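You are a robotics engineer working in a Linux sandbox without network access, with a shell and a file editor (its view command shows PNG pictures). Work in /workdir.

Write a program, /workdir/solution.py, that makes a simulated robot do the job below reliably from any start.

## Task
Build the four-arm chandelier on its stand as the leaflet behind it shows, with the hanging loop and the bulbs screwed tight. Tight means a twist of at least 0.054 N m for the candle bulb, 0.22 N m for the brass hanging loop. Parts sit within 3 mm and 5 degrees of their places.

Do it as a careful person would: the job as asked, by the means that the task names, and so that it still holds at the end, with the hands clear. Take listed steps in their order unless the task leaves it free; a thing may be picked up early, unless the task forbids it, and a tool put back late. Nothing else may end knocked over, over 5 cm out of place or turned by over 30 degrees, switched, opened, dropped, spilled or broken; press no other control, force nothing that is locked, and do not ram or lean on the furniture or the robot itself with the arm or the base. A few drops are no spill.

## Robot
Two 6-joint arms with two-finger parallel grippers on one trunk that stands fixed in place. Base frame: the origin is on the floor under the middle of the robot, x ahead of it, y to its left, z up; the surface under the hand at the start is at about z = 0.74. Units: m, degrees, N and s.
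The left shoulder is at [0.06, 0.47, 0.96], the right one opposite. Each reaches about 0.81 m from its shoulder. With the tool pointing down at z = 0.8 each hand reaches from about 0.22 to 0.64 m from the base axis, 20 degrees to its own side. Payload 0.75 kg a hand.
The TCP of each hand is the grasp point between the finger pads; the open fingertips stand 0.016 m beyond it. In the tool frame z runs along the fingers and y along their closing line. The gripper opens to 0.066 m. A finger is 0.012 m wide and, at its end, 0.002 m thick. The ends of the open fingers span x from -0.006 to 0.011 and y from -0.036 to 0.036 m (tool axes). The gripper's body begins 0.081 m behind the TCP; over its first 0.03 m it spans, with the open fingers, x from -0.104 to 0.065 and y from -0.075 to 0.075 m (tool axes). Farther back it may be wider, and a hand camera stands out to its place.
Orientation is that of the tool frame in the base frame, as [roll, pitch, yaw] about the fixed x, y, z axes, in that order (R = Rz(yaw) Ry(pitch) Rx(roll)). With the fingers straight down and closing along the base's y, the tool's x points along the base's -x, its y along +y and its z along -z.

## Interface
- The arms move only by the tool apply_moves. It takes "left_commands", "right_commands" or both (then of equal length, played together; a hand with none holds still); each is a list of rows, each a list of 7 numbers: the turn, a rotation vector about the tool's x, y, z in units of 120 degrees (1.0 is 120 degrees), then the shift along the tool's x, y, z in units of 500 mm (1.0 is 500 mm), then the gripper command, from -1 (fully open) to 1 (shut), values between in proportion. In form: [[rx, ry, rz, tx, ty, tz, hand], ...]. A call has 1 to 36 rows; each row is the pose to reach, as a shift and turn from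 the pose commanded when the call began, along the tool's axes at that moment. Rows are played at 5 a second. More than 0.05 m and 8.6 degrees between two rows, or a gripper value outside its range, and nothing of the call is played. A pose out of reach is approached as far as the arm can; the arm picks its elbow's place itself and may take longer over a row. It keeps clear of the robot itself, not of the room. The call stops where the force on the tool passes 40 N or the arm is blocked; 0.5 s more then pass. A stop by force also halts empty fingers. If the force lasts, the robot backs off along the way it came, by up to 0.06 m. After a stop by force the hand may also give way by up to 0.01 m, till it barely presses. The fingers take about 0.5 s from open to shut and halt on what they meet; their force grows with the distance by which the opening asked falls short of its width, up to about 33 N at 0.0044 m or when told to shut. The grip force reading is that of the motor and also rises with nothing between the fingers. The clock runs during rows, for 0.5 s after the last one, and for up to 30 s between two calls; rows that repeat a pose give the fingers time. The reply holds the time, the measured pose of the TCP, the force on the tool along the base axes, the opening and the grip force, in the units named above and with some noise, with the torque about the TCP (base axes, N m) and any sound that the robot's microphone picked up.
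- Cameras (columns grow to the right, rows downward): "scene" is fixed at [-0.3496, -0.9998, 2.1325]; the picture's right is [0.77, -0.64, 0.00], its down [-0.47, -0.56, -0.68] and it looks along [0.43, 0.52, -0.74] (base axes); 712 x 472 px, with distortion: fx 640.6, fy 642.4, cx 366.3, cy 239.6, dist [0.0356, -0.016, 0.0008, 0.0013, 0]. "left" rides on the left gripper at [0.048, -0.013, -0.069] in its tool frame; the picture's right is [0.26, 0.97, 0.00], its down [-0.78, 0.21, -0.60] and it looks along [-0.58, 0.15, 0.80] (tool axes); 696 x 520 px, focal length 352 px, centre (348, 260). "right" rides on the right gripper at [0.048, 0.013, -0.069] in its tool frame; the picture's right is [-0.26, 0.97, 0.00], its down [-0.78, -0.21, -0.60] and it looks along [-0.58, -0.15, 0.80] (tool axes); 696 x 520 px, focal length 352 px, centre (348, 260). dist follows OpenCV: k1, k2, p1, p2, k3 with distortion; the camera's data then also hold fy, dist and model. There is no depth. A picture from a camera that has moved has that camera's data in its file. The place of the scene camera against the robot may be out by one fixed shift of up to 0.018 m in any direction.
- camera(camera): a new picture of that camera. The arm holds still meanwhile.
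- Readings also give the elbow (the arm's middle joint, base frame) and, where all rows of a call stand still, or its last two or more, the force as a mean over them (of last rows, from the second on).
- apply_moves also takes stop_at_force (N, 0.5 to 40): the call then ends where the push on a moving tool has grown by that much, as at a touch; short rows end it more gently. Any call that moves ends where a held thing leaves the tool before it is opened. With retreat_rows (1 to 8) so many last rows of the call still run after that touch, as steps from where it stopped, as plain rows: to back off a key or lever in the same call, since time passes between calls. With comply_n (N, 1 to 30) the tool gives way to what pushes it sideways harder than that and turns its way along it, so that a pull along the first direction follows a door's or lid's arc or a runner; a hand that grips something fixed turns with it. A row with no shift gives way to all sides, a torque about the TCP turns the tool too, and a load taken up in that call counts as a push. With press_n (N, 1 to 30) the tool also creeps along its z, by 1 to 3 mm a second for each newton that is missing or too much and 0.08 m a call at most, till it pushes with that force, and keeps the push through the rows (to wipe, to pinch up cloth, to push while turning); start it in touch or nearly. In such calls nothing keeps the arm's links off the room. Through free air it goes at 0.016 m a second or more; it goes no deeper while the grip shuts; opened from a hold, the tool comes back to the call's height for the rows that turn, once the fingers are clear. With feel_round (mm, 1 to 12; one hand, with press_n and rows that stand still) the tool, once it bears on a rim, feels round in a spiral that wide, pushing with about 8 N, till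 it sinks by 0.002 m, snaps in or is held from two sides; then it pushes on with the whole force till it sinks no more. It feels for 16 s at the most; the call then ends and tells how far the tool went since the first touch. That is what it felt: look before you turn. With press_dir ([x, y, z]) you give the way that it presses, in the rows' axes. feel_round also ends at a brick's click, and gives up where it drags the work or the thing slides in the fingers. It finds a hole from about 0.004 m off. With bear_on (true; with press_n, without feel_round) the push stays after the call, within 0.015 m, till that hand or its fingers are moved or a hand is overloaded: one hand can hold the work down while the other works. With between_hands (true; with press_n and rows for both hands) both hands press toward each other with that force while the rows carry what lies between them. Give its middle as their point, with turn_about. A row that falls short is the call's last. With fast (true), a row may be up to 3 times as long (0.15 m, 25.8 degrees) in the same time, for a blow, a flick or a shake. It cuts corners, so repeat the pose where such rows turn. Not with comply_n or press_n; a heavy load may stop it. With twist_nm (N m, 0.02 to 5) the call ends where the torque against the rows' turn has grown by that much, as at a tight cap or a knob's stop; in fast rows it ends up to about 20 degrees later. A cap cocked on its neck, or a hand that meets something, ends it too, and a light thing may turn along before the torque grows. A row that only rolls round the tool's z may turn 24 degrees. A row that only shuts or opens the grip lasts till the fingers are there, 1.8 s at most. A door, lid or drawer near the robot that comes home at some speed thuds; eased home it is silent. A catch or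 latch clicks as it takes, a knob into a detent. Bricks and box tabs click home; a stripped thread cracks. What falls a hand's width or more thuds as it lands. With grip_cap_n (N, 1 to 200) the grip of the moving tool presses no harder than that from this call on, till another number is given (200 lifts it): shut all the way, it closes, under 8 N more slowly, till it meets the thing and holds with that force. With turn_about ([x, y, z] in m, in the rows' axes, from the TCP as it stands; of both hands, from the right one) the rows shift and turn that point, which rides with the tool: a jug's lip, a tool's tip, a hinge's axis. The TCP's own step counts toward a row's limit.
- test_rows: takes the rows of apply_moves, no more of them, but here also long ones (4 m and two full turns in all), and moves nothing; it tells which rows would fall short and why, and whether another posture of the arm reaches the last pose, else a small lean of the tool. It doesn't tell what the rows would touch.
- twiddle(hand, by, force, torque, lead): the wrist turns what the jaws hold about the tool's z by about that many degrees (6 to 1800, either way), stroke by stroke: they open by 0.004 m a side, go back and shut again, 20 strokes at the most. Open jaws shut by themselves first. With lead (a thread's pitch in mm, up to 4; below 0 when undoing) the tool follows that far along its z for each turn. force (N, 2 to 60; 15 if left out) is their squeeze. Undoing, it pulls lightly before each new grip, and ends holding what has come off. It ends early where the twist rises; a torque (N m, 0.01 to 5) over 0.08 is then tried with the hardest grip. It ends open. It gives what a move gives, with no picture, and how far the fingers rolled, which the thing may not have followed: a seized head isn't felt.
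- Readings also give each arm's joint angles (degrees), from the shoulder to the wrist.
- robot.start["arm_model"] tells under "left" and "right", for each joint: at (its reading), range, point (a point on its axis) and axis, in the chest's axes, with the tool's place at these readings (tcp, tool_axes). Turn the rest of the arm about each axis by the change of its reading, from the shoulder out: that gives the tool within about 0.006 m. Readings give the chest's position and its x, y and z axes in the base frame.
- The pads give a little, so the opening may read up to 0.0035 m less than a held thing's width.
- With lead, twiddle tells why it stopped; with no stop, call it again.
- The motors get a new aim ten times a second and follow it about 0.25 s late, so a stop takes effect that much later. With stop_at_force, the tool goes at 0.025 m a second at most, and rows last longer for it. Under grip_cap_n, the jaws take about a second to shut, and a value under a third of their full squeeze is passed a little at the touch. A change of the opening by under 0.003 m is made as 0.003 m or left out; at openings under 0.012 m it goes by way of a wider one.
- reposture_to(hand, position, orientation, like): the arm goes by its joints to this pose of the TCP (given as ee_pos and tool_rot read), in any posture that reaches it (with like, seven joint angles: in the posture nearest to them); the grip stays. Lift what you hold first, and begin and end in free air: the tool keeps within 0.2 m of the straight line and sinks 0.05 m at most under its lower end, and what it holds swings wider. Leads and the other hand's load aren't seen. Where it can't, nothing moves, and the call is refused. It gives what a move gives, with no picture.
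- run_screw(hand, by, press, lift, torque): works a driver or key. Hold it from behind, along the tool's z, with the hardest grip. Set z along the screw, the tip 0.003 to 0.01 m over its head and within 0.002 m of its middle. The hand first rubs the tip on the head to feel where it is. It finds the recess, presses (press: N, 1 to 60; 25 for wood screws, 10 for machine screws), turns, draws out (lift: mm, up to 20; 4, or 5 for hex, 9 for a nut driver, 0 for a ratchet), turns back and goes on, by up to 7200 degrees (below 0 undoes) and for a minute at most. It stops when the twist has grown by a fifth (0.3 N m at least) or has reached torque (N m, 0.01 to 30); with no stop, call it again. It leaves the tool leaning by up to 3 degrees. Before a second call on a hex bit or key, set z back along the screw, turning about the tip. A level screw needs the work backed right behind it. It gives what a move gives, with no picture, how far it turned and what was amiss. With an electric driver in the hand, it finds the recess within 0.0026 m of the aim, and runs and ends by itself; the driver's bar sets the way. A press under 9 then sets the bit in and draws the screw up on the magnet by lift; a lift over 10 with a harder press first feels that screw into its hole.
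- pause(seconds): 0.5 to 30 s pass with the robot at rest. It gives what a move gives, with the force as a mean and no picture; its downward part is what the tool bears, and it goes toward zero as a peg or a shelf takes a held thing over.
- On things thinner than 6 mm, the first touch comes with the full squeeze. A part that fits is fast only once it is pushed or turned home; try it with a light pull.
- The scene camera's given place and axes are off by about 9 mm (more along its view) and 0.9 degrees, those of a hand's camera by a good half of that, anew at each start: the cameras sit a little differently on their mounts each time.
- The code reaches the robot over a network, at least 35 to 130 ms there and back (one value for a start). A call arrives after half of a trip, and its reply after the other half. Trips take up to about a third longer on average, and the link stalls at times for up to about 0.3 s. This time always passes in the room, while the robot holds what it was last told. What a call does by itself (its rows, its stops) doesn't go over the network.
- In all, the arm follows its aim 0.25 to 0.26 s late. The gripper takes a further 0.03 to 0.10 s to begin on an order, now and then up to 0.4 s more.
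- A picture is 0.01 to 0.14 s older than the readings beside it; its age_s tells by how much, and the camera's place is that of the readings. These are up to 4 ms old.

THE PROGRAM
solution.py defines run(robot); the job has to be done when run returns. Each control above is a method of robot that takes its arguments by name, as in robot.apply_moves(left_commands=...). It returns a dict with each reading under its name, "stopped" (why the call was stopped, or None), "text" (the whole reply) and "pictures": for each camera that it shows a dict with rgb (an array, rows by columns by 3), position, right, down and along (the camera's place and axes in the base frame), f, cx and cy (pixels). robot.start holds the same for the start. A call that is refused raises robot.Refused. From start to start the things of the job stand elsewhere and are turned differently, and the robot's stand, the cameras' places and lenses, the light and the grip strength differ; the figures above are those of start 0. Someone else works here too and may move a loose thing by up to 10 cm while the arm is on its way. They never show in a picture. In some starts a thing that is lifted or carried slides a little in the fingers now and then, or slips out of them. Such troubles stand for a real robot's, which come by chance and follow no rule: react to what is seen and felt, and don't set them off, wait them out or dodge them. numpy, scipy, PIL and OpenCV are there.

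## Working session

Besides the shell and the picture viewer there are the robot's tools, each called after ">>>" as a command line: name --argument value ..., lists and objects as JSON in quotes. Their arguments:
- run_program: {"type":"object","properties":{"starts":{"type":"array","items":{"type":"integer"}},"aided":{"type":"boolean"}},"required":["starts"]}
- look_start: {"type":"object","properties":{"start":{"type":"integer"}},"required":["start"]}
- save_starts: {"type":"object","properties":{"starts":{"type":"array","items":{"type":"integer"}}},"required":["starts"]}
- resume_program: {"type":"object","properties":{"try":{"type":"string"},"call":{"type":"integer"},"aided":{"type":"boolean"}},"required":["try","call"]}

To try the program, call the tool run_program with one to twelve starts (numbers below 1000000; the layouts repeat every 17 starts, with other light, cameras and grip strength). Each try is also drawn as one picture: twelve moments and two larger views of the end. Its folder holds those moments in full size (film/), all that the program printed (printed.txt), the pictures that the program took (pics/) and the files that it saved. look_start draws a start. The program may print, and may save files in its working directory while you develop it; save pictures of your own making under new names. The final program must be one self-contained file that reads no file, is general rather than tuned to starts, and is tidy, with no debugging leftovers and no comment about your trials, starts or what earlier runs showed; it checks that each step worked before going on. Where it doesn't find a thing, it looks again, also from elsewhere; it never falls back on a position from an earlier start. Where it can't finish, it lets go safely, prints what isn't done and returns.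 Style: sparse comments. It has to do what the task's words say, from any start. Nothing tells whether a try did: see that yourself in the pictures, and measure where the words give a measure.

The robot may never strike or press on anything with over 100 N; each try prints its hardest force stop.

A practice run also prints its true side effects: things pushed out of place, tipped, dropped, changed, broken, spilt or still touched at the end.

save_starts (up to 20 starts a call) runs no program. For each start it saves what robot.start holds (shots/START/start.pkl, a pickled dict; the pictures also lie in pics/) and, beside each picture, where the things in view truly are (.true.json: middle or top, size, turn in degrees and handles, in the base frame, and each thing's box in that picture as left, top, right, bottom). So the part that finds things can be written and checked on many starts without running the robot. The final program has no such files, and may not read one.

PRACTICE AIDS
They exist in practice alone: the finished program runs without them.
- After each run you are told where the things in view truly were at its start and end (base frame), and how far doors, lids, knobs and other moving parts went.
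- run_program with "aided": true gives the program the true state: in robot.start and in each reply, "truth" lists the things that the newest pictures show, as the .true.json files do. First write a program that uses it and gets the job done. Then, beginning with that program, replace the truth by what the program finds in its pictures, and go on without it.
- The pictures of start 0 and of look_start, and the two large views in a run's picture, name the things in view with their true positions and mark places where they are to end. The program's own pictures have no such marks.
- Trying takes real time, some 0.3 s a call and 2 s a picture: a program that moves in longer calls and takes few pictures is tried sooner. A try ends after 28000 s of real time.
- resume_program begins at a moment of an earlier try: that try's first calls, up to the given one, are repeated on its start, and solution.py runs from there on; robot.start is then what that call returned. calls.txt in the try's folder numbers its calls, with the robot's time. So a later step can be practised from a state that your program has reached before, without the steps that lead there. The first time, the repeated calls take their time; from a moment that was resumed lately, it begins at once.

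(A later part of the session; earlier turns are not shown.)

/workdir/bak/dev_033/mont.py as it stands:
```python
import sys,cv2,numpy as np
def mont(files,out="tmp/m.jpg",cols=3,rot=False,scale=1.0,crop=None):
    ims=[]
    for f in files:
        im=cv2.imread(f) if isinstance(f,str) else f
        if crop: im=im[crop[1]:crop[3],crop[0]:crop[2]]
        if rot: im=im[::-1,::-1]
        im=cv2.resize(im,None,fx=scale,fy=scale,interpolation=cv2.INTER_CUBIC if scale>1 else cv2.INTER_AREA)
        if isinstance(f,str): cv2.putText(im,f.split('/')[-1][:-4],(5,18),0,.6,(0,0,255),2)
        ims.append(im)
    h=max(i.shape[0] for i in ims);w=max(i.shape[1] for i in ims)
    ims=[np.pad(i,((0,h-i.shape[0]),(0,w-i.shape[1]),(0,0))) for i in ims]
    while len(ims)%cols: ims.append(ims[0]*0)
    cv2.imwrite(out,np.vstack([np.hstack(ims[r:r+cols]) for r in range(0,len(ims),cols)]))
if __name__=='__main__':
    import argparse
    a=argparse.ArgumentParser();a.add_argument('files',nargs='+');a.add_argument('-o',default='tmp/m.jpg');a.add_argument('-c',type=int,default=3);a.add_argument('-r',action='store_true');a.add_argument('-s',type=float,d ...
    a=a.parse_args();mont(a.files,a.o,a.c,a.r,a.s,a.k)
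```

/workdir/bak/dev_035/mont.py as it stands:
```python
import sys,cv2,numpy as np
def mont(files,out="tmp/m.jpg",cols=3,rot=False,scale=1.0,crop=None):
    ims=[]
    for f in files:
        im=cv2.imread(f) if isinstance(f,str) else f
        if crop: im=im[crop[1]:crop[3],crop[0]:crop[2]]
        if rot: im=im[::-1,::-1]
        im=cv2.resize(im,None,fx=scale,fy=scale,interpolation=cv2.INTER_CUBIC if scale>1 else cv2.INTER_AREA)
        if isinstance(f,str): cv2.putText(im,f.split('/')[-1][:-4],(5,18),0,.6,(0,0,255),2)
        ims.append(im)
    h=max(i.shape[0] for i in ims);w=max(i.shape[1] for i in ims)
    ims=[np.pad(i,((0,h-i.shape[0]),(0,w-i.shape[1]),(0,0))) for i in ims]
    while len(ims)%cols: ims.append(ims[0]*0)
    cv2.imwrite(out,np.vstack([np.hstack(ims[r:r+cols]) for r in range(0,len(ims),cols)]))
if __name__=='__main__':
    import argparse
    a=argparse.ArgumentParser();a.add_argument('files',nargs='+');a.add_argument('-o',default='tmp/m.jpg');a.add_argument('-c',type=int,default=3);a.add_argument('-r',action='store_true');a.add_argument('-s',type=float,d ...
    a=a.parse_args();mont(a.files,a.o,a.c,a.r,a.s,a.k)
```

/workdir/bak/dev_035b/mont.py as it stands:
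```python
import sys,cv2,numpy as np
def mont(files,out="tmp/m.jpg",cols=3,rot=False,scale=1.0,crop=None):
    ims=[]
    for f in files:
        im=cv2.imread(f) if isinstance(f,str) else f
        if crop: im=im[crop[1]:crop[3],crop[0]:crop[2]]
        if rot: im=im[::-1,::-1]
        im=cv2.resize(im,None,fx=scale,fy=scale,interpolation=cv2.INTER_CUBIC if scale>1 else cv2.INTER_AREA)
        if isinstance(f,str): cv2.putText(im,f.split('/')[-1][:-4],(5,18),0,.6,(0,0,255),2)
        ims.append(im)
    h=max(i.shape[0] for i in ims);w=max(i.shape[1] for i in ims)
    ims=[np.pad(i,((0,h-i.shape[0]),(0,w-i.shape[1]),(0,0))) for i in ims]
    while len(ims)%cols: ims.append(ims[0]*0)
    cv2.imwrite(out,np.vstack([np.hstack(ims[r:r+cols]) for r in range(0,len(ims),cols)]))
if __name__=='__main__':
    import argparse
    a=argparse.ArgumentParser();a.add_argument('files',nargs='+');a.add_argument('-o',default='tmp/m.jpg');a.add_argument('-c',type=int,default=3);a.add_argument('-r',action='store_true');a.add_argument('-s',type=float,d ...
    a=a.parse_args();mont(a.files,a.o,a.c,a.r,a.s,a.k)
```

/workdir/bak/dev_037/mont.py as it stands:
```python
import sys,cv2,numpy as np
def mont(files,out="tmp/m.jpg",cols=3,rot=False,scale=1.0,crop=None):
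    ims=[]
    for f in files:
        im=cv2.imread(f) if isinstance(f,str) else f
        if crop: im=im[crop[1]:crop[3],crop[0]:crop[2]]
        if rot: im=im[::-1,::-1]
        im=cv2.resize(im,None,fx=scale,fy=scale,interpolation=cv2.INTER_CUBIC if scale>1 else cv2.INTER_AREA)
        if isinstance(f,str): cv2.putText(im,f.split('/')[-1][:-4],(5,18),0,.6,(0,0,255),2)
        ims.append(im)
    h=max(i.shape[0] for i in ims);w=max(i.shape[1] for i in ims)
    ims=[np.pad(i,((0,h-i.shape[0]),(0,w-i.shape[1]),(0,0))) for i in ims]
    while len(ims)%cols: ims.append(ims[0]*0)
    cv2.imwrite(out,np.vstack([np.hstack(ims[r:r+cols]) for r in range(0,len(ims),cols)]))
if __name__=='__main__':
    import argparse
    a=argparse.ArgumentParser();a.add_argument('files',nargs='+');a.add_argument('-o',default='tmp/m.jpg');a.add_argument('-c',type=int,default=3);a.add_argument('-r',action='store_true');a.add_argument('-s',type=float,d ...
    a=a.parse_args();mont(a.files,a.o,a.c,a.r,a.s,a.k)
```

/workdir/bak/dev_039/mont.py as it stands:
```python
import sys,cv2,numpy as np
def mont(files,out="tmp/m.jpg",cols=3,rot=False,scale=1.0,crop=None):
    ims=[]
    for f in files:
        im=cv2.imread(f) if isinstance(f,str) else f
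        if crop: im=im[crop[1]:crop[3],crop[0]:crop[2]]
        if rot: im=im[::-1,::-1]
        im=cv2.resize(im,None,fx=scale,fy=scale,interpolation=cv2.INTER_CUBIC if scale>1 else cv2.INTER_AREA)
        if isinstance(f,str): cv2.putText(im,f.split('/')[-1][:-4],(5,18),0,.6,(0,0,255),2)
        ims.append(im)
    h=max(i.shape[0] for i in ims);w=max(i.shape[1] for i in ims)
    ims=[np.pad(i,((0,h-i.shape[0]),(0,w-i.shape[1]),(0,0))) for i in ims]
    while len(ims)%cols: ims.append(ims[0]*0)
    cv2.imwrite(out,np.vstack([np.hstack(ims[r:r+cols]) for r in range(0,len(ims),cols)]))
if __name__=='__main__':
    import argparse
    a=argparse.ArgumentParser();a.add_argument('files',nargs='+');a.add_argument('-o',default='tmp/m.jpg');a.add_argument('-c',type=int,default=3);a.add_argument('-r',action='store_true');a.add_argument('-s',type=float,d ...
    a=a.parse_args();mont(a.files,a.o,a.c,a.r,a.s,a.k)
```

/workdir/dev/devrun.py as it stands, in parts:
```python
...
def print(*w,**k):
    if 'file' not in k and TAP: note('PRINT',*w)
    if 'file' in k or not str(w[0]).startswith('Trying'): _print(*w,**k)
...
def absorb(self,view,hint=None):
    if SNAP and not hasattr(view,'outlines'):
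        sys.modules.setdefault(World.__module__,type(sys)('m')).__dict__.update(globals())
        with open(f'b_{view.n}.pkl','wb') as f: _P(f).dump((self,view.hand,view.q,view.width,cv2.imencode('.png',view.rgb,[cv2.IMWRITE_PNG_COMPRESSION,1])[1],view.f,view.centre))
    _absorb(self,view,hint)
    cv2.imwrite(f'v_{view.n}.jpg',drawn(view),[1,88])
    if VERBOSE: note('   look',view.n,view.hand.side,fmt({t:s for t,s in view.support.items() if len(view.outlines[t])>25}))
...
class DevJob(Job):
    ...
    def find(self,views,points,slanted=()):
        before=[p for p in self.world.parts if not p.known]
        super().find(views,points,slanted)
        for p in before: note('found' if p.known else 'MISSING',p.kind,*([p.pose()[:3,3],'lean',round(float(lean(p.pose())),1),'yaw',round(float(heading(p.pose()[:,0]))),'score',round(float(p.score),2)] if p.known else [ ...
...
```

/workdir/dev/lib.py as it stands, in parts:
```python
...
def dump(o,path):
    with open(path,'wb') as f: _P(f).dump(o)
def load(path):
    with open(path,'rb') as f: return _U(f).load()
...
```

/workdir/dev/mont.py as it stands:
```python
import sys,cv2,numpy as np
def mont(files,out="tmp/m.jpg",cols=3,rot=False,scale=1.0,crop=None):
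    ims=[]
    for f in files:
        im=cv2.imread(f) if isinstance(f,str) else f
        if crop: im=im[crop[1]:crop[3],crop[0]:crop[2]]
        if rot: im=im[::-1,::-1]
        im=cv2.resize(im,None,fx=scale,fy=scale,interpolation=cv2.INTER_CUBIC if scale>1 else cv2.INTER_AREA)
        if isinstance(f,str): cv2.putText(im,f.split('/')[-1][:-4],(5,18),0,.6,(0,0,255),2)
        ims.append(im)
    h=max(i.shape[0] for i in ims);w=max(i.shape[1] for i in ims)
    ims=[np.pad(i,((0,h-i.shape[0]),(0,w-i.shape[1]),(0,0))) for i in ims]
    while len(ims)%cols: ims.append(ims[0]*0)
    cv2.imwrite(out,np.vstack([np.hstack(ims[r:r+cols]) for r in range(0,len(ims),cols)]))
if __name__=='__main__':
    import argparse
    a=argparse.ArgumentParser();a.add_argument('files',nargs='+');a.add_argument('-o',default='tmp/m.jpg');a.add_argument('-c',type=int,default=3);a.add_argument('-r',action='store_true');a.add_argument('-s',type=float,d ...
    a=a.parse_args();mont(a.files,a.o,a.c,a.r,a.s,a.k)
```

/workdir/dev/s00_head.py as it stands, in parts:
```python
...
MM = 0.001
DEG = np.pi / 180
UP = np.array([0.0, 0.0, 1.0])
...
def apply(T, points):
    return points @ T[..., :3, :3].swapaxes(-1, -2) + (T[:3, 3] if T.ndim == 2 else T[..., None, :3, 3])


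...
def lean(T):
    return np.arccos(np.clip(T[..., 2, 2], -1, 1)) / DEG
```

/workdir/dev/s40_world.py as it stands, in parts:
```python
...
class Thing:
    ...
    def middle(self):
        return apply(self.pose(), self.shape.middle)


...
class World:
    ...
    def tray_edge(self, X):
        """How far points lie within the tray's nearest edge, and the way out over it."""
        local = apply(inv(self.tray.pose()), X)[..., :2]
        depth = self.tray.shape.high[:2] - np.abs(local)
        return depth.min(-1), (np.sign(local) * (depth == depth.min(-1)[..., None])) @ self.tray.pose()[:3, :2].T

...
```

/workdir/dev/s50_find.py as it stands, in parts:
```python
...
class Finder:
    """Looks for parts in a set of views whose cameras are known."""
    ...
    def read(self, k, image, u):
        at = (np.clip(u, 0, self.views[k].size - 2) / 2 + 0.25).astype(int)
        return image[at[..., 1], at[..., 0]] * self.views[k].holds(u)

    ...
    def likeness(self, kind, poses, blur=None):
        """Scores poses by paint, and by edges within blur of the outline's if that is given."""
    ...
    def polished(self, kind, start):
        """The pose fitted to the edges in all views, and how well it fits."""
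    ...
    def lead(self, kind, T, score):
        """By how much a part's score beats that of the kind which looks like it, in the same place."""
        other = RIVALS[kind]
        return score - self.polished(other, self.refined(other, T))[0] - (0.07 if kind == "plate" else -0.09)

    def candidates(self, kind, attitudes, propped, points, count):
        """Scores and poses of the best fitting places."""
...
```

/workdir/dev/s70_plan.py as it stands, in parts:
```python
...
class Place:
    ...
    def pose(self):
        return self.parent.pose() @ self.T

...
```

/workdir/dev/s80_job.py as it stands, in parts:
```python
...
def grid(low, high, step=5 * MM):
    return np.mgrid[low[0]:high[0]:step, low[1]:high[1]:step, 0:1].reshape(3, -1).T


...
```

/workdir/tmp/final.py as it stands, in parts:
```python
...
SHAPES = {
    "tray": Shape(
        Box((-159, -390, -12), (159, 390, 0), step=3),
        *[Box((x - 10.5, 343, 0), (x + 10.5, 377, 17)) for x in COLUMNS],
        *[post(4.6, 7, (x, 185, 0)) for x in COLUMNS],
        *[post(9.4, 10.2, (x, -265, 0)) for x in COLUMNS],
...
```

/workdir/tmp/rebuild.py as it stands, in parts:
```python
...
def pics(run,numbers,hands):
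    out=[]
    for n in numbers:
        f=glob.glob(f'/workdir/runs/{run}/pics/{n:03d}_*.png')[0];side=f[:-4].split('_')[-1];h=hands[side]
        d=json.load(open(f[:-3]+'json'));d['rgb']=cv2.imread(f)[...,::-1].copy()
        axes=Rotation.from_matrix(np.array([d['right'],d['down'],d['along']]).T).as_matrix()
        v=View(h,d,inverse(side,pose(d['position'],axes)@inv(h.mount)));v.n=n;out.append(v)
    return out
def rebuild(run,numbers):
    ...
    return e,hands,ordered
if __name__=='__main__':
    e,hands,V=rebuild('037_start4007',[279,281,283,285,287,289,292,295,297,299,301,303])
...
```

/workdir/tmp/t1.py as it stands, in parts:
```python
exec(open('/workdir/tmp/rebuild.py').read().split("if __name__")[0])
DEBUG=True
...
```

```bash
cd /workdir; ls runs/039_start5002/pics/*.png | xargs -n1 basename | tr '\n' ' ' | cut -c1-2600; echo; python dev/mont.py $(ls runs/039_start5002/pics/*.png | sed -n '4,33p') -c 6 -s 0.38
```

```text
000_left.png 000_right.png 000_scene.png 006_left.png 008_left.png 011_left.png 013_left.png 016_left.png 018_left.png 022_right.png 025_right.png 027_right.png 030_right.png 032_right.png 035_right.png 039_left.png 042_left.png 044_left.png 047_left.png 049_left.png 052_left.png 056_right.png 058_right.png 061_right.png 063_right.png 066_right.png 068_right.png 071_right.png 076_right.png 079_right.png 084_right.png 087_right.png 092_right.png 095_right.png 100_right.png 103_right.png 114_right.png 117_right.png 119_right.png 121_right.png 124_right.png 126_right.png 128_right.png 131_right.png 133_right.png 135_right.png 138_right.png 140_right.png 142_right.png 145_right.png 147_right.png 149_right.png 152_right.png 154_right.png 158_left.png 163_left.png 165_left.png 167_left.png 177_left.png 179_left.png 181_left.png 183_left.png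 188_left.png 191_right.png 206_right.png 208_right.png 212_left.png 218_left.png 220_left.png 223_right.png 235_right.png 238_right.png 240_right.png 243_right.png 245_right.png 247_right.png 251_right.png 255_left.png 260_left.png 262_left.png 264_right.png 272_right.png 274_right.png 276_right.png 285_right.png 287_right.png 289_right.png 291_right.png 296_right.png 299_left.png 304_left.png 306_left.png 309_right.png 320_right.png 322_right.png 324_right.png 334_right.png 336_right.png 338_right.png 340_right.png 344_right.png 346_right.png 352_right.png 354_right.png 356_right.png 365_right.png 369_right.png 373_left.png 378_left.png 380_left.png 382_left.png 391_left.png 394_left.png 398_left.png 402_left.png 405_right.png 413_right.png 415_right.png 418_right.png 427_right.png 431_right.png 434_left.png 440_left.png 442_left.png 448_left.png 451_right.png 456_right.png 458_right.png 460_right.png 470_right.png 522_right.png 525_right.png 531_right.png 534_right.png 536_right.png 541_right.png 545_right.png 547_right.png 550_right.png 556_right.png 558_right.png 560_right.png 568_right.png 572_right.png 574_right.png 579_right.png 581_right.png 583_right.png 592_right.png 596_right.png 598_right.png 601_right.png 603_right.png 605_right.png 607_right.png 609_right.png 612_left.png 614_left.png 616_left.png 618_left.png 620_left.png 622_left.png 626_right.png 628_right.png 630_right.png 632_right.png 634_right.png 636_right.png 638_right.png 648_right.png 650_right.png 653_right.png 655_right.png 657_right.png 659_right.png 661_right.png 664_left.png 666_left.png 669_right.png 672_left.png 675_left.png 677_left.png 680_right.png 682_right.png 684_right.png 686_right.png 688_right.png 690_right.png 693_left.png 697_right
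```

View /workdir/tmp/m.jpg

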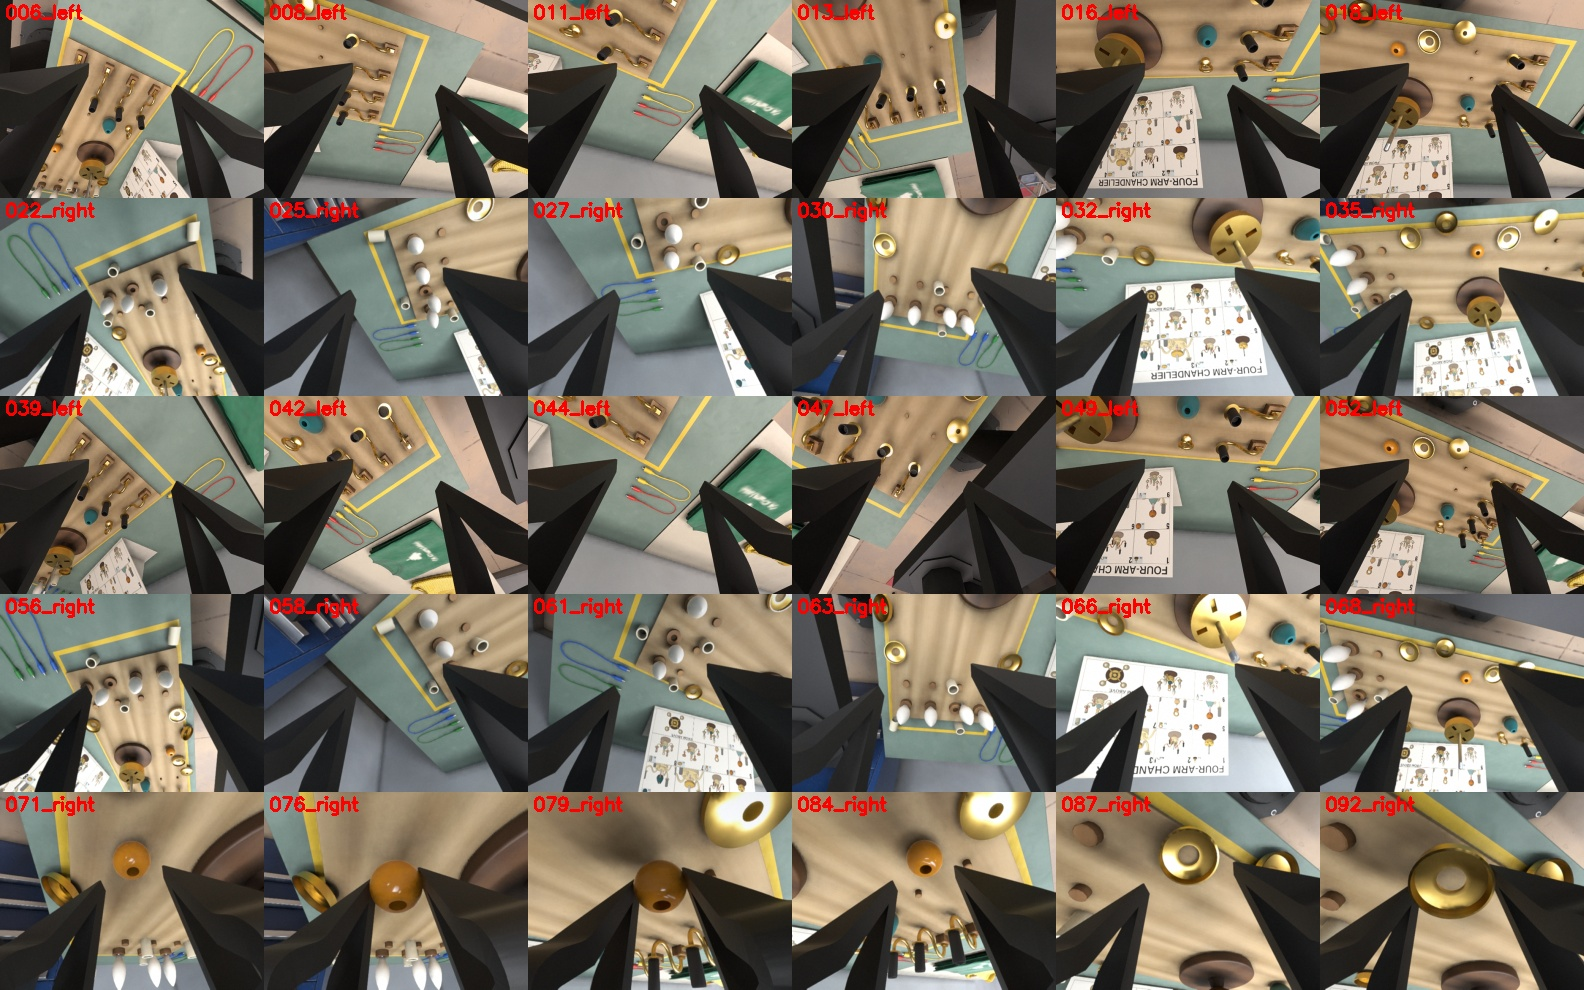

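```bash
cd /workdir; export OMP_NUM_THREADS=1 OPENBLAS_NUM_THREADS=1
cat > tmp/t2.py <<'E'
exec(open('/workdir/tmp/rebuild.py').read().split("if __name__")[0])
e,hands,V=rebuild('039_start5002',[6,8,11,13,16,18,22,25,27,30,32,35])
DEBUG=True
t=time.time();e.find(V,apply(e.tray.pose(),grid((-0.21,-0.56),(0.29,0.5))));print(time.time()-t)
for p in e.world.parts: print(p.kind,p.known,p.middle().round(3) if p.known else '',round(float(lean(p.pose()))),p.pose()[:3,2].round(2),getattr(p,'score',None))
dump((e.world,hands),'/workdir/tmp/w5002.pkl')
E
python tmp/t2.py 2>&1 | grep -E "^pan|^plate|'pan'|^sleeve|rror" | cut -c1-330 &
python dev/mont.py $(ls runs/039_start5002/pics/*.png | sed -n '34,57p') -c 6 -s 0.38; wait; sed -n 1,232p dev/s70_plan.py | grep -n "def levelled" -A14;  grep -n "def levelled" -A14 dev/s*.py
```

```text
   ('plate', 'pan') 0.62 [('pan', 0.78, 2, 318, 4), ('pla', 0.75, 0, 289, 88), ('pan', 0.72, 5, 303, -237), ('pan', 0.71, 1, 594, -244), ('pla', 0.67, 35, 278, -145), ('pla', 0.43, 36, 609, 358), ('pla', 0.37, 4, 304, -237), ('pan', 0.37, 10, 278, -145), ('pla', 0.37, 2, 319, 5), ('pan', 0.36, 10, 289, 90)]
   ('plate', 'pan') 0.45 [('pan', 0.78, 2, 318, 4), ('pla', 0.75, 0, 289, 88), ('pan', 0.72, 5, 303, -237), ('pan', 0.71, 1, 594, -244), ('pla', 0.67, 35, 278, -145), ('pla', 0.43, 36, 609, 358), ('pla', 0.37, 4, 304, -237), ('pan', 0.37, 10, 278, -145), ('pla', 0.37, 2, 319, 5), ('pan', 0.36, 10, 289, 90)]
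   ('plate', 'pan') 0.42 [('pan', 0.78, 2, 318, 4), ('pla', 0.75, 0, 289, 88), ('pan', 0.72, 5, 303, -237), ('pan', 0.71, 1, 594, -244), ('pla', 0.67, 35, 278, -145), ('pla', 0.43, 36, 609, 358), ('pla', 0.37, 4, 304, -237), ('pan', 0.37, 10, 278, -145), ('pan', 0.37, 10, 278, -145), ('pla', 0.37, 2, 319, 5), ('pan', 0.36, 10, 2
   ('plate', 'pan') 0.42 [('pan', 0.78, 2, 318, 4), ('pla', 0.75, 0, 289, 88), ('pan', 0.72, 5, 303, -237), ('pan', 0.71, 1, 594, -244), ('pla', 0.67, 35, 278, -145), ('pla', 0.43, 36, 609, 358), ('pla', 0.37, 4, 304, -237), ('pan', 0.37, 10, 278, -145), ('pan', 0.37, 10, 278, -145), ('pla', 0.37, 2, 319, 5), ('pan', 0.36, 10, 2
   ('plate', 'pan') 0.62 [('pla', 0.78, 1, 289, 89), ('pan', 0.78, 2, 318, 4), ('pan', 0.78, 2, 303, -236), ('pan', 0.77, 1, 594, -244), ('pla', 0.68, 34, 278, -146), ('pan', 0.4, 9, 279, -145), ('pla', 0.39, 3, 318, 6)]
   ('plate', 'pan') 0.45 [('pla', 0.78, 1, 289, 89), ('pan', 0.78, 2, 318, 4), ('pan', 0.78, 2, 303, -236), ('pan', 0.77, 1, 594, -244), ('pla', 0.68, 34, 278, -146), ('pan', 0.4, 9, 279, -145), ('pla', 0.39, 3, 318, 6)]
   ('plate', 'pan') 0.42 [('pla', 0.78, 1, 289, 89), ('pan', 0.78, 2, 318, 4), ('pan', 0.78, 2, 303, -236), ('pan', 0.77, 1, 594, -244), ('pla', 0.68, 34, 278, -146), ('pan', 0.4, 9, 279, -145), ('pan', 0.4, 9, 279, -145), ('pla', 0.39, 3, 318, 6)]
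   ('plate', 'pan') 0.42 [('pla', 0.78, 1, 289, 89), ('pan', 0.78, 2, 318, 4), ('pan', 0.78, 2, 303, -236), ('pan', 0.77, 1, 594, -244), ('pla', 0.68, 34, 278, -146), ('pan', 0.4, 9, 279, -145), ('pan', 0.4, 9, 279, -145), ('pla', 0.39, 3, 318, 6)]
plate True [0.289 0.089 0.758] 0 [0. 0. 1.] 0.7836399948015134
pan True [0.319 0.005 0.76 ] 0 [0. 0. 1.] 0.7827100196336709
pan True [ 0.304 -0.237  0.76 ] 0 [0. 0. 1.] 0.7764795094189105
pan True [ 0.595 -0.244  0.76 ] 0 [0. 0. 1.] 0.7739520025201136
pan False  0 [0. 0. 1.] None
sleeve True [ 0.507 -0.463  0.759] 0 [0. 0. 1.] 0.7876031249732088
sleeve True [ 0.594 -0.323  0.771] 1 [ 0.01 -0.01  1.  ] 0.7274865527236926
sleeve True [ 0.457 -0.314  0.772] 1 [ 0.   -0.01  1.  ] 0.6904896457386789
sleeve True [ 0.291 -0.475  0.755] 89 [0.23 0.97 0.03] 0.6797712989470265
54:def levelled(kind, T):
55-    """A round part's pose, turned about its axis till its y is level."""
56-    return T if kind in ("arm", "loop") else T @ pose(R=rz(heading(T[2, :2])))
57-
58-
59-def unease(kind, holds):
60-    """How ill holds suit the fitting of a part."""
61-    tilt = lean(holds @ pose(R=DOWN))
62-    if kind in ("sleeve", "bead"):
63-        tilt = np.minimum(tilt, 180 - tilt)
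64-    tip = apply(holds, np.array([[0, 0, 6 * MM]]))[:, 0]
65-    if kind == "arm":
66-        across, by_socket = np.abs(holds[:, 1, 1]), norm(tip[:, :2] - SOCKET[:2]) < 0.012
67-        return np.where(by_socket & (tilt < 35), (tilt / 30) ** 2 + 2 * across ** 2, np.inf)
68-    if kind in SCREWS:
dev/s70_plan.py:54:def levelled(kind, T):
dev/s70_plan.py-55-    """A round part's pose, turned about its axis till its y is level."""
dev/s70_plan.py-56-    return T if kind in ("arm", "loop") else T @ pose(R=rz(heading(T[2, :2])))
dev/s70_plan.py-57-
dev/s70_plan.py-58-
dev/s70_plan.py-59-def unease(kind, holds):
dev/s70_plan.py-60-    """How ill holds suit the fitting of a part."""
dev/s70_plan.py-61-    tilt = lean(holds @ pose(R=DOWN))
dev/s70_plan.py-62-    if kind in ("sleeve", "bead"):
dev/s70_plan.py-63-        tilt = np.minimum(tilt, 180 - tilt)
dev/s70_plan.py-64-    tip = apply(holds, np.array([[0, 0, 6 * MM]]))[:, 0]
dev/s70_plan.py-65-    if kind == "arm":
dev/s70_plan.py-66-        across, by_socket = np.abs(holds[:, 1, 1]), norm(tip[:, :2] - SOCKET[:2]) < 0.012
dev/s70_plan.py-67-        return np.where(by_socket & (tilt < 35), (tilt / 30) ** 2 + 2 * across ** 2, np.inf)
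dev/s70_plan.py-68-    if kind in SCREWS:
```

View /workdir/tmp/m.jpg

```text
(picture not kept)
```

```bash
cd /workdir; cat dev/s70_plan.py; sed -n 268,327p dev/s85_job.py
```

```text
# ---------------------------------------------------------------- planning

SPARE, LIFT, HOVER = 10 * MM, 28 * MM, 20 * MM
SOCKET = np.array([91.1 * MM, 0, 0])
SCREWS = {"loop": 1.5 * MM, "bulb": 2.8 * MM}
# The point gripped, the turns about z and tilts of the tool, how far beyond the TCP the point lies, the width,
# and the slant of a bent tube there.
SITES = {
    "body": [((0, 0, 113), (0,), range(-60, 61, 15), 10, 9.8)],
    "arm": [((91.1, 0, 62), (60, 90, 120, 240, 270, 300), range(-90, 91, 15), 4, 18.4),
            ((7, 0, 38), (0, 180), range(-90, 91, 15), 2, 7.6), ((20, 0, 48), (0, 180), range(-90, 91, 15), 1, 7.6),
            ((0, 0, 12), (90, 270), (-105, -90, -75, 75, 90, 105), 11, 18),
            ((91.1, 0, 64), (90, 270), (-90, -75, -60, -45, 45, 60, 75, 90), 10, 18.4),
            ((39, 0, 33.3), (90, 270), (-120, -105, -90, -75, 75, 90, 105, 120), 11, 7.6, -29)],
    "plate": [((0, 0, 6.4), (0,), range(-45, 46, 15), 11, 52.8), ((0, 0, 3), (0,), range(135, 226, 15), 11, 52.8)],
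    "baluster": [((0, 0, 20), (0,), range(-165, 181, 15), 4, 45.8)],
    "bead": [((0, 0, 15), (0,), range(-90, 91, 15), 6, 33.7)],
    "loop": [((0, 0, 40), (0,), range(-60, 61, 15), 3, 7.2), ((0, 0, 32.3), (90,), range(-105, 106, 15), 11, 36.8),
             ((0, 0, 7), (0, 45, 90, 135), range(-90, 91, 15), 10, 26.2)],
    "pan": [((0, 0, 9), (0,), range(-60, 61, 15), 10, 54), ((0, 0, 8.5), (0,), range(135, 226, 15), 11, 54)],
    "sleeve": [((0, 0, 27), (0,), range(-90, 91, 15), 7, 27.1),
               ((0, 0, 19), (0,), (-75, -60, -45, 45, 60, 75), 10, 27.1),
               ((0, 0, 35), (0,), range(-75, 76, 15), 10, 27.1)],
    "bulb": [((0, 0, 53), (0,), range(-105, 106, 15), 3, 35.6), ((0, 0, 9), (0,), range(90, 271, 15), 10, 13.2)],
}


def site_grips(kind, point, yaws, tilts, depth, width, slant=0):
    for yaw, tilt in product(yaws, tilts):
        higher = 2.2 * abs(np.sin(2 * tilt * DEG)) * np.sign(90 - tilt) * (kind in ("plate", "pan"))
        aside = 0 if kind in SCREWS and tilt == 0 else 3.2
        T = pose((point + UP * higher) * MM, ry(slant) @ rz(yaw) @ ry(tilt) @ DOWN)
        yield T @ pose((-aside * MM, 0, -depth * MM)), width * MM


@lru_cache(None)
def grips(kind):
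    """Poses of the tool in the part's frame, and the part's width at each."""
    holds, widths = zip(*[grip for site in SITES[kind] for grip in site_grips(kind, *site)])
    return np.array(holds), np.array(widths)


@lru_cache(None)
def twins(kind):
    """The turns that leave a part as it was."""
    turns = pose(R=rz(np.arange(0, 360, {"arm": 360, "loop": 180}.get(kind, 15))))
    if kind in ("sleeve", "bead"):
        return np.vstack([turns, turns @ pose(UP * SHAPES[kind].high[2], DOWN)])
    return turns


def levelled(kind, T):
    """A round part's pose, turned about its axis till its y is level."""
    return T if kind in ("arm", "loop") else T @ pose(R=rz(heading(T[2, :2])))


def unease(kind, holds):
    """How ill holds suit the fitting of a part."""
    tilt = lean(holds @ pose(R=DOWN))
    if kind in ("sleeve", "bead"):
        tilt = np.minimum(tilt, 180 - tilt)
    tip = apply(holds, np.array([[0, 0, 6 * MM]]))[:, 0]
    if kind == "arm":
        across, by_socket = np.abs(holds[:, 1, 1]), norm(tip[:, :2] - SOCKET[:2]) < 0.012
        return np.where(by_socket & (tilt < 35), (tilt / 30) ** 2 + 2 * across ** 2, np.inf)
    if kind in SCREWS:
        flat = kind == "bulb" or (np.abs(holds[:, 1, 1]) > 0.9) & (tip[:, 2] > 0.025)
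        return np.where((tilt < 20) & flat, (tilt / 10) ** 2, np.inf)
    return np.where(tilt < 95, (tilt / 45) ** 2, np.inf)


def gape(kind, width):
    """How wide the fingers stand open round a part; the body's stem comes between them before it is seen from near."""
    return np.minimum(width + SPARE * (4 if kind == "body" else 1), OPEN)


def backed(T, distance):
    return T @ pose((0, 0, -distance))


def spun(T, point, angle):
    """T turned about the upright through a point."""
    return pose(point) @ pose(R=rz(angle)) @ pose(-point) @ T


class Place:
    """Where a part comes to rest in the frame of a thing, and how far above that its guide begins."""

    def __init__(self, parent, T, entry=0.0, final=False):
        self.parent, self.T, self.entry, self.final = parent, T, entry, final

    def pose(self):
        return self.parent.pose() @ self.T

    def tool(self, load, height, pitch=0.0):
        """The pose of the tool that holds its load so high above the place."""
        return shifted(self.pose() @ pose(R=ry(-pitch)), UP * height) @ inv(load.value)

    def height(self, part):
        return part.pose()[2, 3] - self.pose()[2, 3]


class Room:
    """What a hand has to keep clear of. It may come close to the ground and to the snug things."""

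    def __init__(self, world, hand, without=(), snug=None, ghosts=(), partner=False):
        self.hand, self.items, self.floor = hand, [], snug is not None
        for thing in world.obstacles(hand.load, *without):
            self.add(thing.shape.solids, thing.pose(), self.floor and (thing in snug or thing is world.tray))
        for kind, T in ghosts:
            self.add(SHAPES[kind].solids, T)
        self.add(FURNITURE, np.eye(4))
        if world.leaflet is not None:
            self.add([LEAFLET], world.leaflet)
        if partner:
            other = hand.partner
            X = other.balls(other.q, other.width)[0]
            back, width, arm = inv(other.pose()), other.width, X[-4:]
            self.items.append((lambda Y: np.minimum(gripper_distance(apply(back, Y), width),
                                                    norm(Y[:, None] - arm).min(1) - 0.05) - 4 * MM,
                               X.min(0) - 0.05, X.max(0) + 0.05, False))

    def add(self, solids, T, snug=False):
        for solid in solids:
            if not getattr(solid, "flat", False):
                corners = apply(T, solid.corners)
                self.items.append((placed(solid, T), corners.min(0), corners.max(0), snug))

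    def gap(self, X, radii):
        """For each set of balls, the least distance to anything, up to 25 mm."""
        shape, radii = X.shape[:-1], np.broadcast_to(radii, X.shape[:-1]).ravel()
        X = X.reshape(-1, 3)
        low, high = (np.ascontiguousarray(X.T) + sign * (radii + 0.025) for sign in (-1, 1))
        gaps = np.minimum(X[:, 2] - radii - TABLE, 0.025)
        if self.floor:
            gaps[gaps > 0] = 0.025
        for distance, a, b, snug in self.items:
            k = np.flatnonzero((high[1] > a[1]) & (low[1] < b[1]) & (low[2] < b[2])
                               & (high[0] > a[0]) & (low[0] < b[0]))
            if len(k):
                d = distance(X[k]) - radii[k]
                gaps[k] = np.minimum(gaps[k], np.where(snug & (d > 0), 1, d))
        return gaps.reshape(shape).min(-1)

    def effort(self, stages, width, cost=0.0, collide=True):
        """Adds to cost how awkward and how tight it is to take the tool through the stages."""
        joints = [self.hand.joints_for(T) for T in stages]
        cost = cost + np.max([strain(q) for q in joints], axis=0)
        cost = cost + sum(4 * (np.abs(joints[0] - q).max(-1) < 12) for q in self.hand.shunned)
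        width, tight = np.broadcast_to(np.minimum(width, OPEN), cost.shape), np.zeros(cost.shape)
        for q in joints if collide else []:
            left = np.isfinite(cost + tight)
            for k in batches(np.flatnonzero(left), 600):
                gap = self.gap(*self.hand.balls(q.reshape(-1, 6)[k], width.ravel()[k]))
                tight.flat[k] = np.maximum(tight.flat[k], np.where(gap > 0, 2 * (1 - ramp(gap, 0, 0.012)) ** 2, np.inf))
        return cost + tight

    def takes(self, kind, holds, widths, T, collide=True):
        """Costs and poses of the tool for picking a part up, by hold and by twin."""
        G = T[..., None, None, :, :] @ twins(kind) @ holds[:, None]
        slope = lean(G @ pose(R=DOWN))
        cost = np.where(slope < 80, (slope / 60) ** 2, np.inf) + 3 * G[..., 2, 1] ** 2
        cost += 6 * (np.abs(G[..., 2, 1]) > 0.4) * (kind == "arm")
        stages = [G, backed(G, 0.022), backed(G, 0.045), shifted(G, UP * LIFT)]
        return self.effort(stages, gape(kind, widths[:, None]), cost, collide), G

    def puts(self, kind, holds, widths, places, collide=True):
        """Costs of putting a part down by hold and by way, and the ways as (place, twin, drop)."""
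        turns = twins("pan" if kind == "loop" and lean(places[0].T) < 5 else kind)
        falls = kind not in ("arm", *SCREWS)
        ways = [(place, turn, drop) for place in places for turn in turns
                for drop in ((0, 0.012, 0.024) if falls and place.entry > 0.03 else (0,))]
        rests = {place: place.pose() for place in places}
        T = np.array([shifted(rests[place] @ turn, UP * drop) for place, turn, drop in ways])
        rise, drops = np.array([(place.entry + HOVER - drop, drop) for place, _, drop in ways]).T
        P = shifted(T, UP * 2.5 * MM * (not places[0].entry)) @ holds[:, None]
        stages = [P, backed(P, 0.025), shifted(P, UP * rise[:, None] / 2), shifted(P, UP * rise[:, None])]
        cost = 30 * drops + np.where(lean(P @ pose(R=DOWN)) < 95, 0, np.inf)
        if places[0].final:
            cost = cost + unease(kind, holds)[:, None]
            if kind in SCREWS:
                stages += [spun(P, T[:, :3, 3], -angle) for angle in range(30, 241, 30)]
        return self.effort(stages, gape(kind, widths[:, None]), cost, collide), ways

    def route(self, goal):
        """Joint angles along a curve to the goal that keeps its distance from everything, or None."""
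        hand, rng, t = self.hand, np.random.default_rng(0), np.linspace(0, 1, 41)[:, None]
        start, width, best = hand.q, hand.width if hand.load else max(hand.width, hand.asked), (np.inf, None)
        straight = start + (goal - start) * t * t * (3 - 2 * t)
        low, high = np.minimum(JOINTS[0], start), np.maximum(JOINTS[1], start)
        for size in (0, 6, 12, 20, 30, 42, 20, 30):
            bends = rng.normal(size=(2, 14 if size else 1, 1, 6)) * [0.45, 0.45, 0.6, 0.4, 0.5, 0.4]
            bends += [0, -1, 0.5, 0, 0.4, 0]
            paths = np.clip(straight + size * 3 * t * (1 - t) * ((1 - t) * bends[0] + t * bends[1]), low, high)
            X, radii = hand.balls(paths, width, hand.load)
            gaps = self.gap(X, radii)
            gone = np.cumsum(norm(np.diff(X, axis=1, prepend=X[:, :1]))[..., :8].mean(-1), axis=1)
            wanted = np.minimum(gaps[:, :1] - MM + 0.15 * gone, gaps[:, -1:] - MM + 0.15 * (gone[:, -1:] - gone))
            short = (np.minimum(wanted, 0.02) - gaps).max(1).clip(0)
            touches = gaps.min(1) < np.minimum(gaps[:, [0, -1]].min(1), 4 * MM) - MM
            cost = np.where(touches, np.inf, gone[:, -1] + 60 * short)
            best = min(best, (cost.min(), paths[cost.argmin()]), key=lambda entry: entry[0])
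            if np.isfinite(cost.min()) and short[cost.argmin()] == 0:
                break
        return None if best[1] is None else paced(hand, best[1])


def paced(hand, path):
    """The path in rows that start and end gently."""
    T = hand.pose(path)
    turns = norm(turn_vector(T[1:, :3, :3] @ T[:-1, :3, :3].swapaxes(1, 2))) / DEG
    rows = np.max([norm(np.diff(T[:, :3, 3], axis=0)) / (0.03 if hand.load else 0.04), turns / 7.5,
                   np.abs(np.diff(path, axis=0)).max(1) / 8], axis=0)
    marks = np.r_[0, np.cumsum(rows + 1e-6)]
    count = int(marks[-1]) + 3
    paces = np.minimum(np.minimum(np.arange(1, count + 1), np.arange(count, 0, -1)) / 2.5, 1)
    return np.transpose([np.interp(np.cumsum(paces) / paces.sum() * marks[-1], marks, q) for q in path.T])


def passes(kind, holds, widths, wanted):
    """Costs of taking a part out of the other hand by its hold, by grip and by twin, and the grips."""
    takers, spans = grips(kind)
    G = twins(kind) @ takers[:, None]
    costs = np.full((len(holds), *G.shape[:2]), np.inf)
    k = np.flatnonzero(np.isfinite(wanted))
    X = np.concatenate([apply(backed(G[k], back), opened(gape(kind, spans[k, None]))) for back in (0, 0.025)], -2)
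    for cost, hold, width in zip(costs, holds, widths):
        gap = (gripper_distance(apply(inv(hold), X), width + SPARE) - np.tile(RADII, 2)).min(-1)
        cost[k] = wanted[k, None] + np.where(gap > 4 * MM, 3 * (1 - ramp(gap, 0, 0.03)) ** 2, np.inf)
    return costs, G
        B = self.body.pose()
        return self.stretch(self.sockets(spun(B, B[:3, 3], self.facing(B[:3, 3])))).max() < 0.3

    def within_reach(self):
        return self.stretch(self.sockets(self.body.pose())).max() < (0.4 if self.count("arm") < 4 else 1)

    def cover(self, B, part):
        """How much the chandelier at these poses is in the way of picking up a part, from 0 to 1."""
        centre, socket = (norm((X - part.middle())[..., :2]) for X in (B[..., :3, 3], self.sockets(B)))
        return 1 - (ramp(centre, 0.08, 0.18) + ramp(socket.min(-1), 0.02, 0.12)) / 2

    def overhang(self, centres):
        return ((BASE - self.world.tray_edge(centres)[0]).clip(0) / 0.02) ** 2

    def haul(self, hand, part, moves):
        """The cost of gripping the chandelier by a part and making the moves with it, and the grip."""
        built, (holds, widths) = [self.body, *self.fitted], grips(part.kind)
        cost, G = self.room(hand, snug=built).takes(part.kind, holds, widths, part.pose())
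        cost += ((62 - hand.joints_for(G)[..., 2]).clip(0) / 10) ** 2 + unease(part.kind, holds)[:, None]
        stages = [move @ G for move in moves] + [backed(moves[-1] @ G, 0.03)]
        cost = self.room(hand, without=built).effort(stages, gape(part.kind, widths[:, None]), cost)
        hold, twin = np.unravel_index(cost.argmin(), cost.shape)
        return cost.min(), G[hold, twin], widths[hold]

    def bring_body(self):
        """Slides the body, too heavy to lift, to where the right hand reaches straight down to all four sockets."""
        self.berth = self.choose_berth()
        for part in self.loose() * 2:
            if part.known and self.in_the_way(part, self.berth[None])[0]:
                self.set_aside(part)
        B, berth, self.berth = self.body.pose(), self.berth, None
        angle = self.facing(berth)
        motion, best = np.r_[berth - B[:3, 3], UP * angle * DEG], (np.inf,)

        def moves(share, count):
            return np.array([nudged(B, motion * share * (k + 1) / count) @ inv(B) for k in range(count)])

        for hand, share in product(self.hands, (1, 0.5)):
            cost, G, width = self.haul(hand, self.body, moves(share, 4))
            best = min(best, (cost + 8 * (1 - share), hand, G, width, share), key=lambda entry: entry[0])
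        if np.isinf(best[0]):
            raise Trouble("the body cannot be reached")
        _, hand, G, width, share = best
        note("drag", best[0], hand.side, lean(G @ pose(R=DOWN)), "turn", angle, "yaw to be", heading(B[:, 0]) + angle)
        self.grasp(hand, self.body, G, width)
        B = pose(self.body.pose()[:3, 3])
        path = moves(share, int(norm(motion[:3]) / 0.006 + abs(angle) / 4) + 1) @ hand.pose()
        if hand.follow(hand.joints_for(path), learn=False):
            lag = (path[-1] - hand.pose())[:3, 3] * [1, 1, 0]
            note("lag", lag)
            hand.play([shifted(hand.command, lag * min(0.8, 0.015 / norm(lag).clip(MM)) * k / 3) for k in (1, 2, 3, 3)])
        self.body.put(pose(self.body.pose()[:3, 3] * [1, 1, 0] + UP * TRAY), spread(3, 3))
        self.let_go(hand)
        self.body.lose()

    def judge(self, B, covered):
        """How ill the chandelier would stand at these poses."""
        cost = self.stretch(self.sockets(B)).max(1) + self.overhang(B[:, :3, 3])
        return cost + sum(self.cover(B, part) * (20 if part is covered else 0.5) for part in self.loose())
```

```bash
cd /workdir; export OMP_NUM_THREADS=1 OPENBLAS_NUM_THREADS=1
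cat > tmp/t3.py <<'E'
exec(open('/workdir/tmp/rebuild.py').read().split("if __name__")[0])
DEBUG=False
sets={'a':[[6,8,11,13,16,18,22,25,27,30,32,35],[39,42,44,47,49,52,56,58,61,63,66,68]]}
for nums in sets['a']:
    w,hands=load('/workdir/tmp/w5002.pkl')
    V=pics('039_start5002',nums,hands)
    for v in V*2: w.absorb(v)
    F=Finder(w,V);P=np.array([0.278,-0.145,0.76])+grid((-.04,-.04),(.04,.04))
    for kind in ('pan','plate'):
      for prop in (False,True):
        t=time.time()
        for s,T,k in F.candidates(kind,slice(None),prop,P,2): print(nums[0],kind,prop,round(s,2),round(float(lean(T))),T[:3,2].round(2),apply(T,SHAPES[k].middle).round(3),'raw',round(F.polished(k,T)[0],2),'lead',round(F.lead(k,T,F.polished(k,T)[0]),2),round(time.time()-t,1))
    out=np.array([-1,0,0.])
    for tilt in (8,12,16,20,24,28,32,36):
        R=Rotation.from_rotvec(np.cross(UP,out)*tilt*DEG).as_matrix();T=pose(np.array([.277,-.145,.756])-R@SHAPES['pan'].middle,R)
        s,T2=F.polished('pan',T);print('   truth start',tilt,round(s,2),round(float(lean(T2))),apply(T2,SHAPES['pan'].middle).round(4),'like',F.likeness('pan',T2[None],2.2*MM).round(2),'lead',round(F.lead('pan',T2,s),2), 'edge',w.tray_edge(apply(T2,SHAPES['pan'].middle))[0].round(4))
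E
python tmp/t3.py 2>&1 | cut -c1-200; grep -n "^CORE\|^RIVALS\|^PAINT" -A2 dev/s*.py
```

```text
6 pan False 0.39 9 [-0.15  0.05  0.99] [ 0.278 -0.145  0.758] raw 0.38 lead -0.06 2.3
6 pan False -0.2 145 [ 0.57  0.   -0.82] [ 0.275 -0.146  0.762] raw 0.52 lead -0.04 2.8
6 pan True 0.64 32 [-0.54 -0.01  0.84] [ 0.278 -0.145  0.757] raw 0.64 lead 0.13 10.0
6 pan True 0.21 74 [0.96 0.03 0.28] [ 0.28  -0.146  0.775] raw 0.23 lead -0.04 10.6
6 pan True 0.16 164 [ 0.28  0.02 -0.96] [ 0.277 -0.145  0.759] raw 0.37 lead -0.12 11.1
6 pan True 0.12 118 [-0.49 -0.73 -0.47] [ 0.278 -0.134  0.774] raw 0.31 lead -0.02 11.7
6 plate False 0.69 35 [-0.57  0.03  0.82] [ 0.275 -0.146  0.76 ] raw 0.7 lead 0.02 1.5
6 plate False 0.41 148 [ 0.52 -0.04 -0.85] [ 0.278 -0.146  0.757] raw 0.63 lead 0.03 1.9
6 plate True 0.0 20 [-0.34  0.08  0.94] [ 0.277 -0.146  0.757] raw 0.59 lead -0.12 11.7
6 plate True 0.48 40 [0.59 0.24 0.77] [ 0.277 -0.144  0.767] raw 0.52 lead 0.21 12.2
6 plate True 0.41 161 [ 0.32  0.02 -0.95] [ 0.279 -0.146  0.755] raw 0.61 lead 0.15 12.7
6 plate True -0.2 139 [-0.61 -0.23 -0.76] [ 0.274 -0.145  0.767] raw 0.45 lead -0.01 13.2
   truth start 8 0.34 8 [ 0.277 -0.145  0.756] like [0.76] lead -0.15 edge -0.0077
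   truth start 12 0.34 11 [ 0.277 -0.145  0.756] like [0.77] lead -0.13 edge -0.008
   truth start 16 0.31 15 [ 0.277 -0.145  0.756] like [0.75] lead -0.14 edge -0.0081
   truth start 20 0.43 27 [ 0.277 -0.145  0.757] like [0.83] lead -0.06 edge -0.008
   truth start 24 0.62 31 [ 0.278 -0.145  0.757] like [0.88] lead 0.1 edge -0.007
   truth start 28 0.64 32 [ 0.278 -0.145  0.757] like [0.88] lead 0.12 edge -0.0069
   truth start 32 0.64 33 [ 0.278 -0.145  0.757] like [0.88] lead 0.13 edge -0.0069
   truth start 36 0.61 34 [ 0.278 -0.145  0.756] like [0.88] lead 0.11 edge -0.007
39 pan False 0.38 10 [-0.17 -0.04  0.98] [ 0.278 -0.146  0.757] raw 0.38 lead -0.03 1.7
39 pan False -0.2 146 [ 0.56  0.   -0.83] [ 0.275 -0.146  0.761] raw 0.51 lead -0.03 2.2
39 pan True 0.63 33 [-0.55  0.01  0.84] [ 0.278 -0.146  0.757] raw 0.63 lead 0.12 9.7
39 pan True 0.29 81 [0.99 0.   0.16] [ 0.272 -0.11   0.781] raw 0.26 lead 0.21 10.2
39 pan True -0.2 146 [ 0.56  0.01 -0.83] [ 0.275 -0.146  0.761] raw 0.5 lead -0.04 10.7
39 pan True 0.06 116 [-0.89 -0.1  -0.44] [ 0.285 -0.144  0.78 ] raw 0.26 lead 0.01 11.3
39 plate False 0.0 33 [-0.55 -0.    0.84] [ 0.275 -0.146  0.76 ] raw 0.59 lead -0.11 1.3
39 plate False 0.42 147 [ 0.55  0.01 -0.84] [ 0.277 -0.146  0.756] raw 0.63 lead 0.08 1.9
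39 plate True 0.0 20 [-0.35 -0.01  0.94] [ 0.278 -0.146  0.759] raw 0.56 lead -0.01 12.3
39 plate True 0.45 82 [ 0.99 -0.    0.15] [ 0.284 -0.144  0.785] raw 0.44 lead 0.07 12.8
39 plate True 0.43 147 [ 0.55 -0.   -0.84] [ 0.278 -0.145  0.757] raw 0.63 lead 0.06 13.3
39 plate True 0.22 130 [-0.77 -0.05 -0.64] [ 0.28  -0.146  0.766] raw 0.43 lead 0.06 13.9
   truth start 8 0.36 9 [ 0.277 -0.145  0.756] like [0.68] lead -0.05 edge -0.0081
   truth start 12 0.35 12 [ 0.277 -0.145  0.756] like [0.71] lead -0.05 edge -0.0084
   truth start 16 0.35 13 [ 0.277 -0.145  0.756] like [0.72] lead -0.12 edge -0.0085
   truth start 20 0.44 25 [ 0.277 -0.145  0.757] like [0.76] lead 0.01 edge -0.009
   truth start 24 0.49 29 [ 0.277 -0.146  0.757] like [0.8] lead 0.04 edge -0.0084
   truth start 28 0.63 33 [ 0.278 -0.146  0.756] like [0.85] lead 0.13 edge -0.0075
   truth start 32 0.62 33 [ 0.278 -0.146  0.756] like [0.85] lead 0.15 edge -0.0075
   truth start 36 0.62 34 [ 0.278 -0.146  0.756] like [0.85] lead 0.14 edge -0.0074
dev/s15_parts.py:58:PAINT = {"body": "body", "arm": "arm", "plate": "brass", "baluster": "teal", "bead": "amber", "loop": "brass",
dev/s15_parts.py-59-         "pan": "brass", "sleeve": "ivory", "bulb": "white"}
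dev/s15_parts.py:60:CORE = {"body": (0, 0, 70), "arm": (91.1, 0, 55), "plate": (12, 0, 8), "baluster": (0, 0, 22), "bead": (0, 0, 15),
dev/s15_parts.py-61-        "loop": (0, 0, 9), "pan": (18, 0, 7), "sleeve": (0, 0, 20), "bulb": (0, 0, 55)}
dev/s15_parts.py:62:RIVALS = {"pan": "plate", "plate": "pan"}
dev/s15_parts.py-63-LYING = {"body": [], "arm": [rx(90), rx(-90)], "plate": [rx(180)], "baluster": [rx(90)], "bead": [rx(90)],
dev/s15_parts.py-64-         "loop": [rx(100)], "pan": [rx(180)], "sleeve": [rx(90)], "bulb": [rx(80)]}
```

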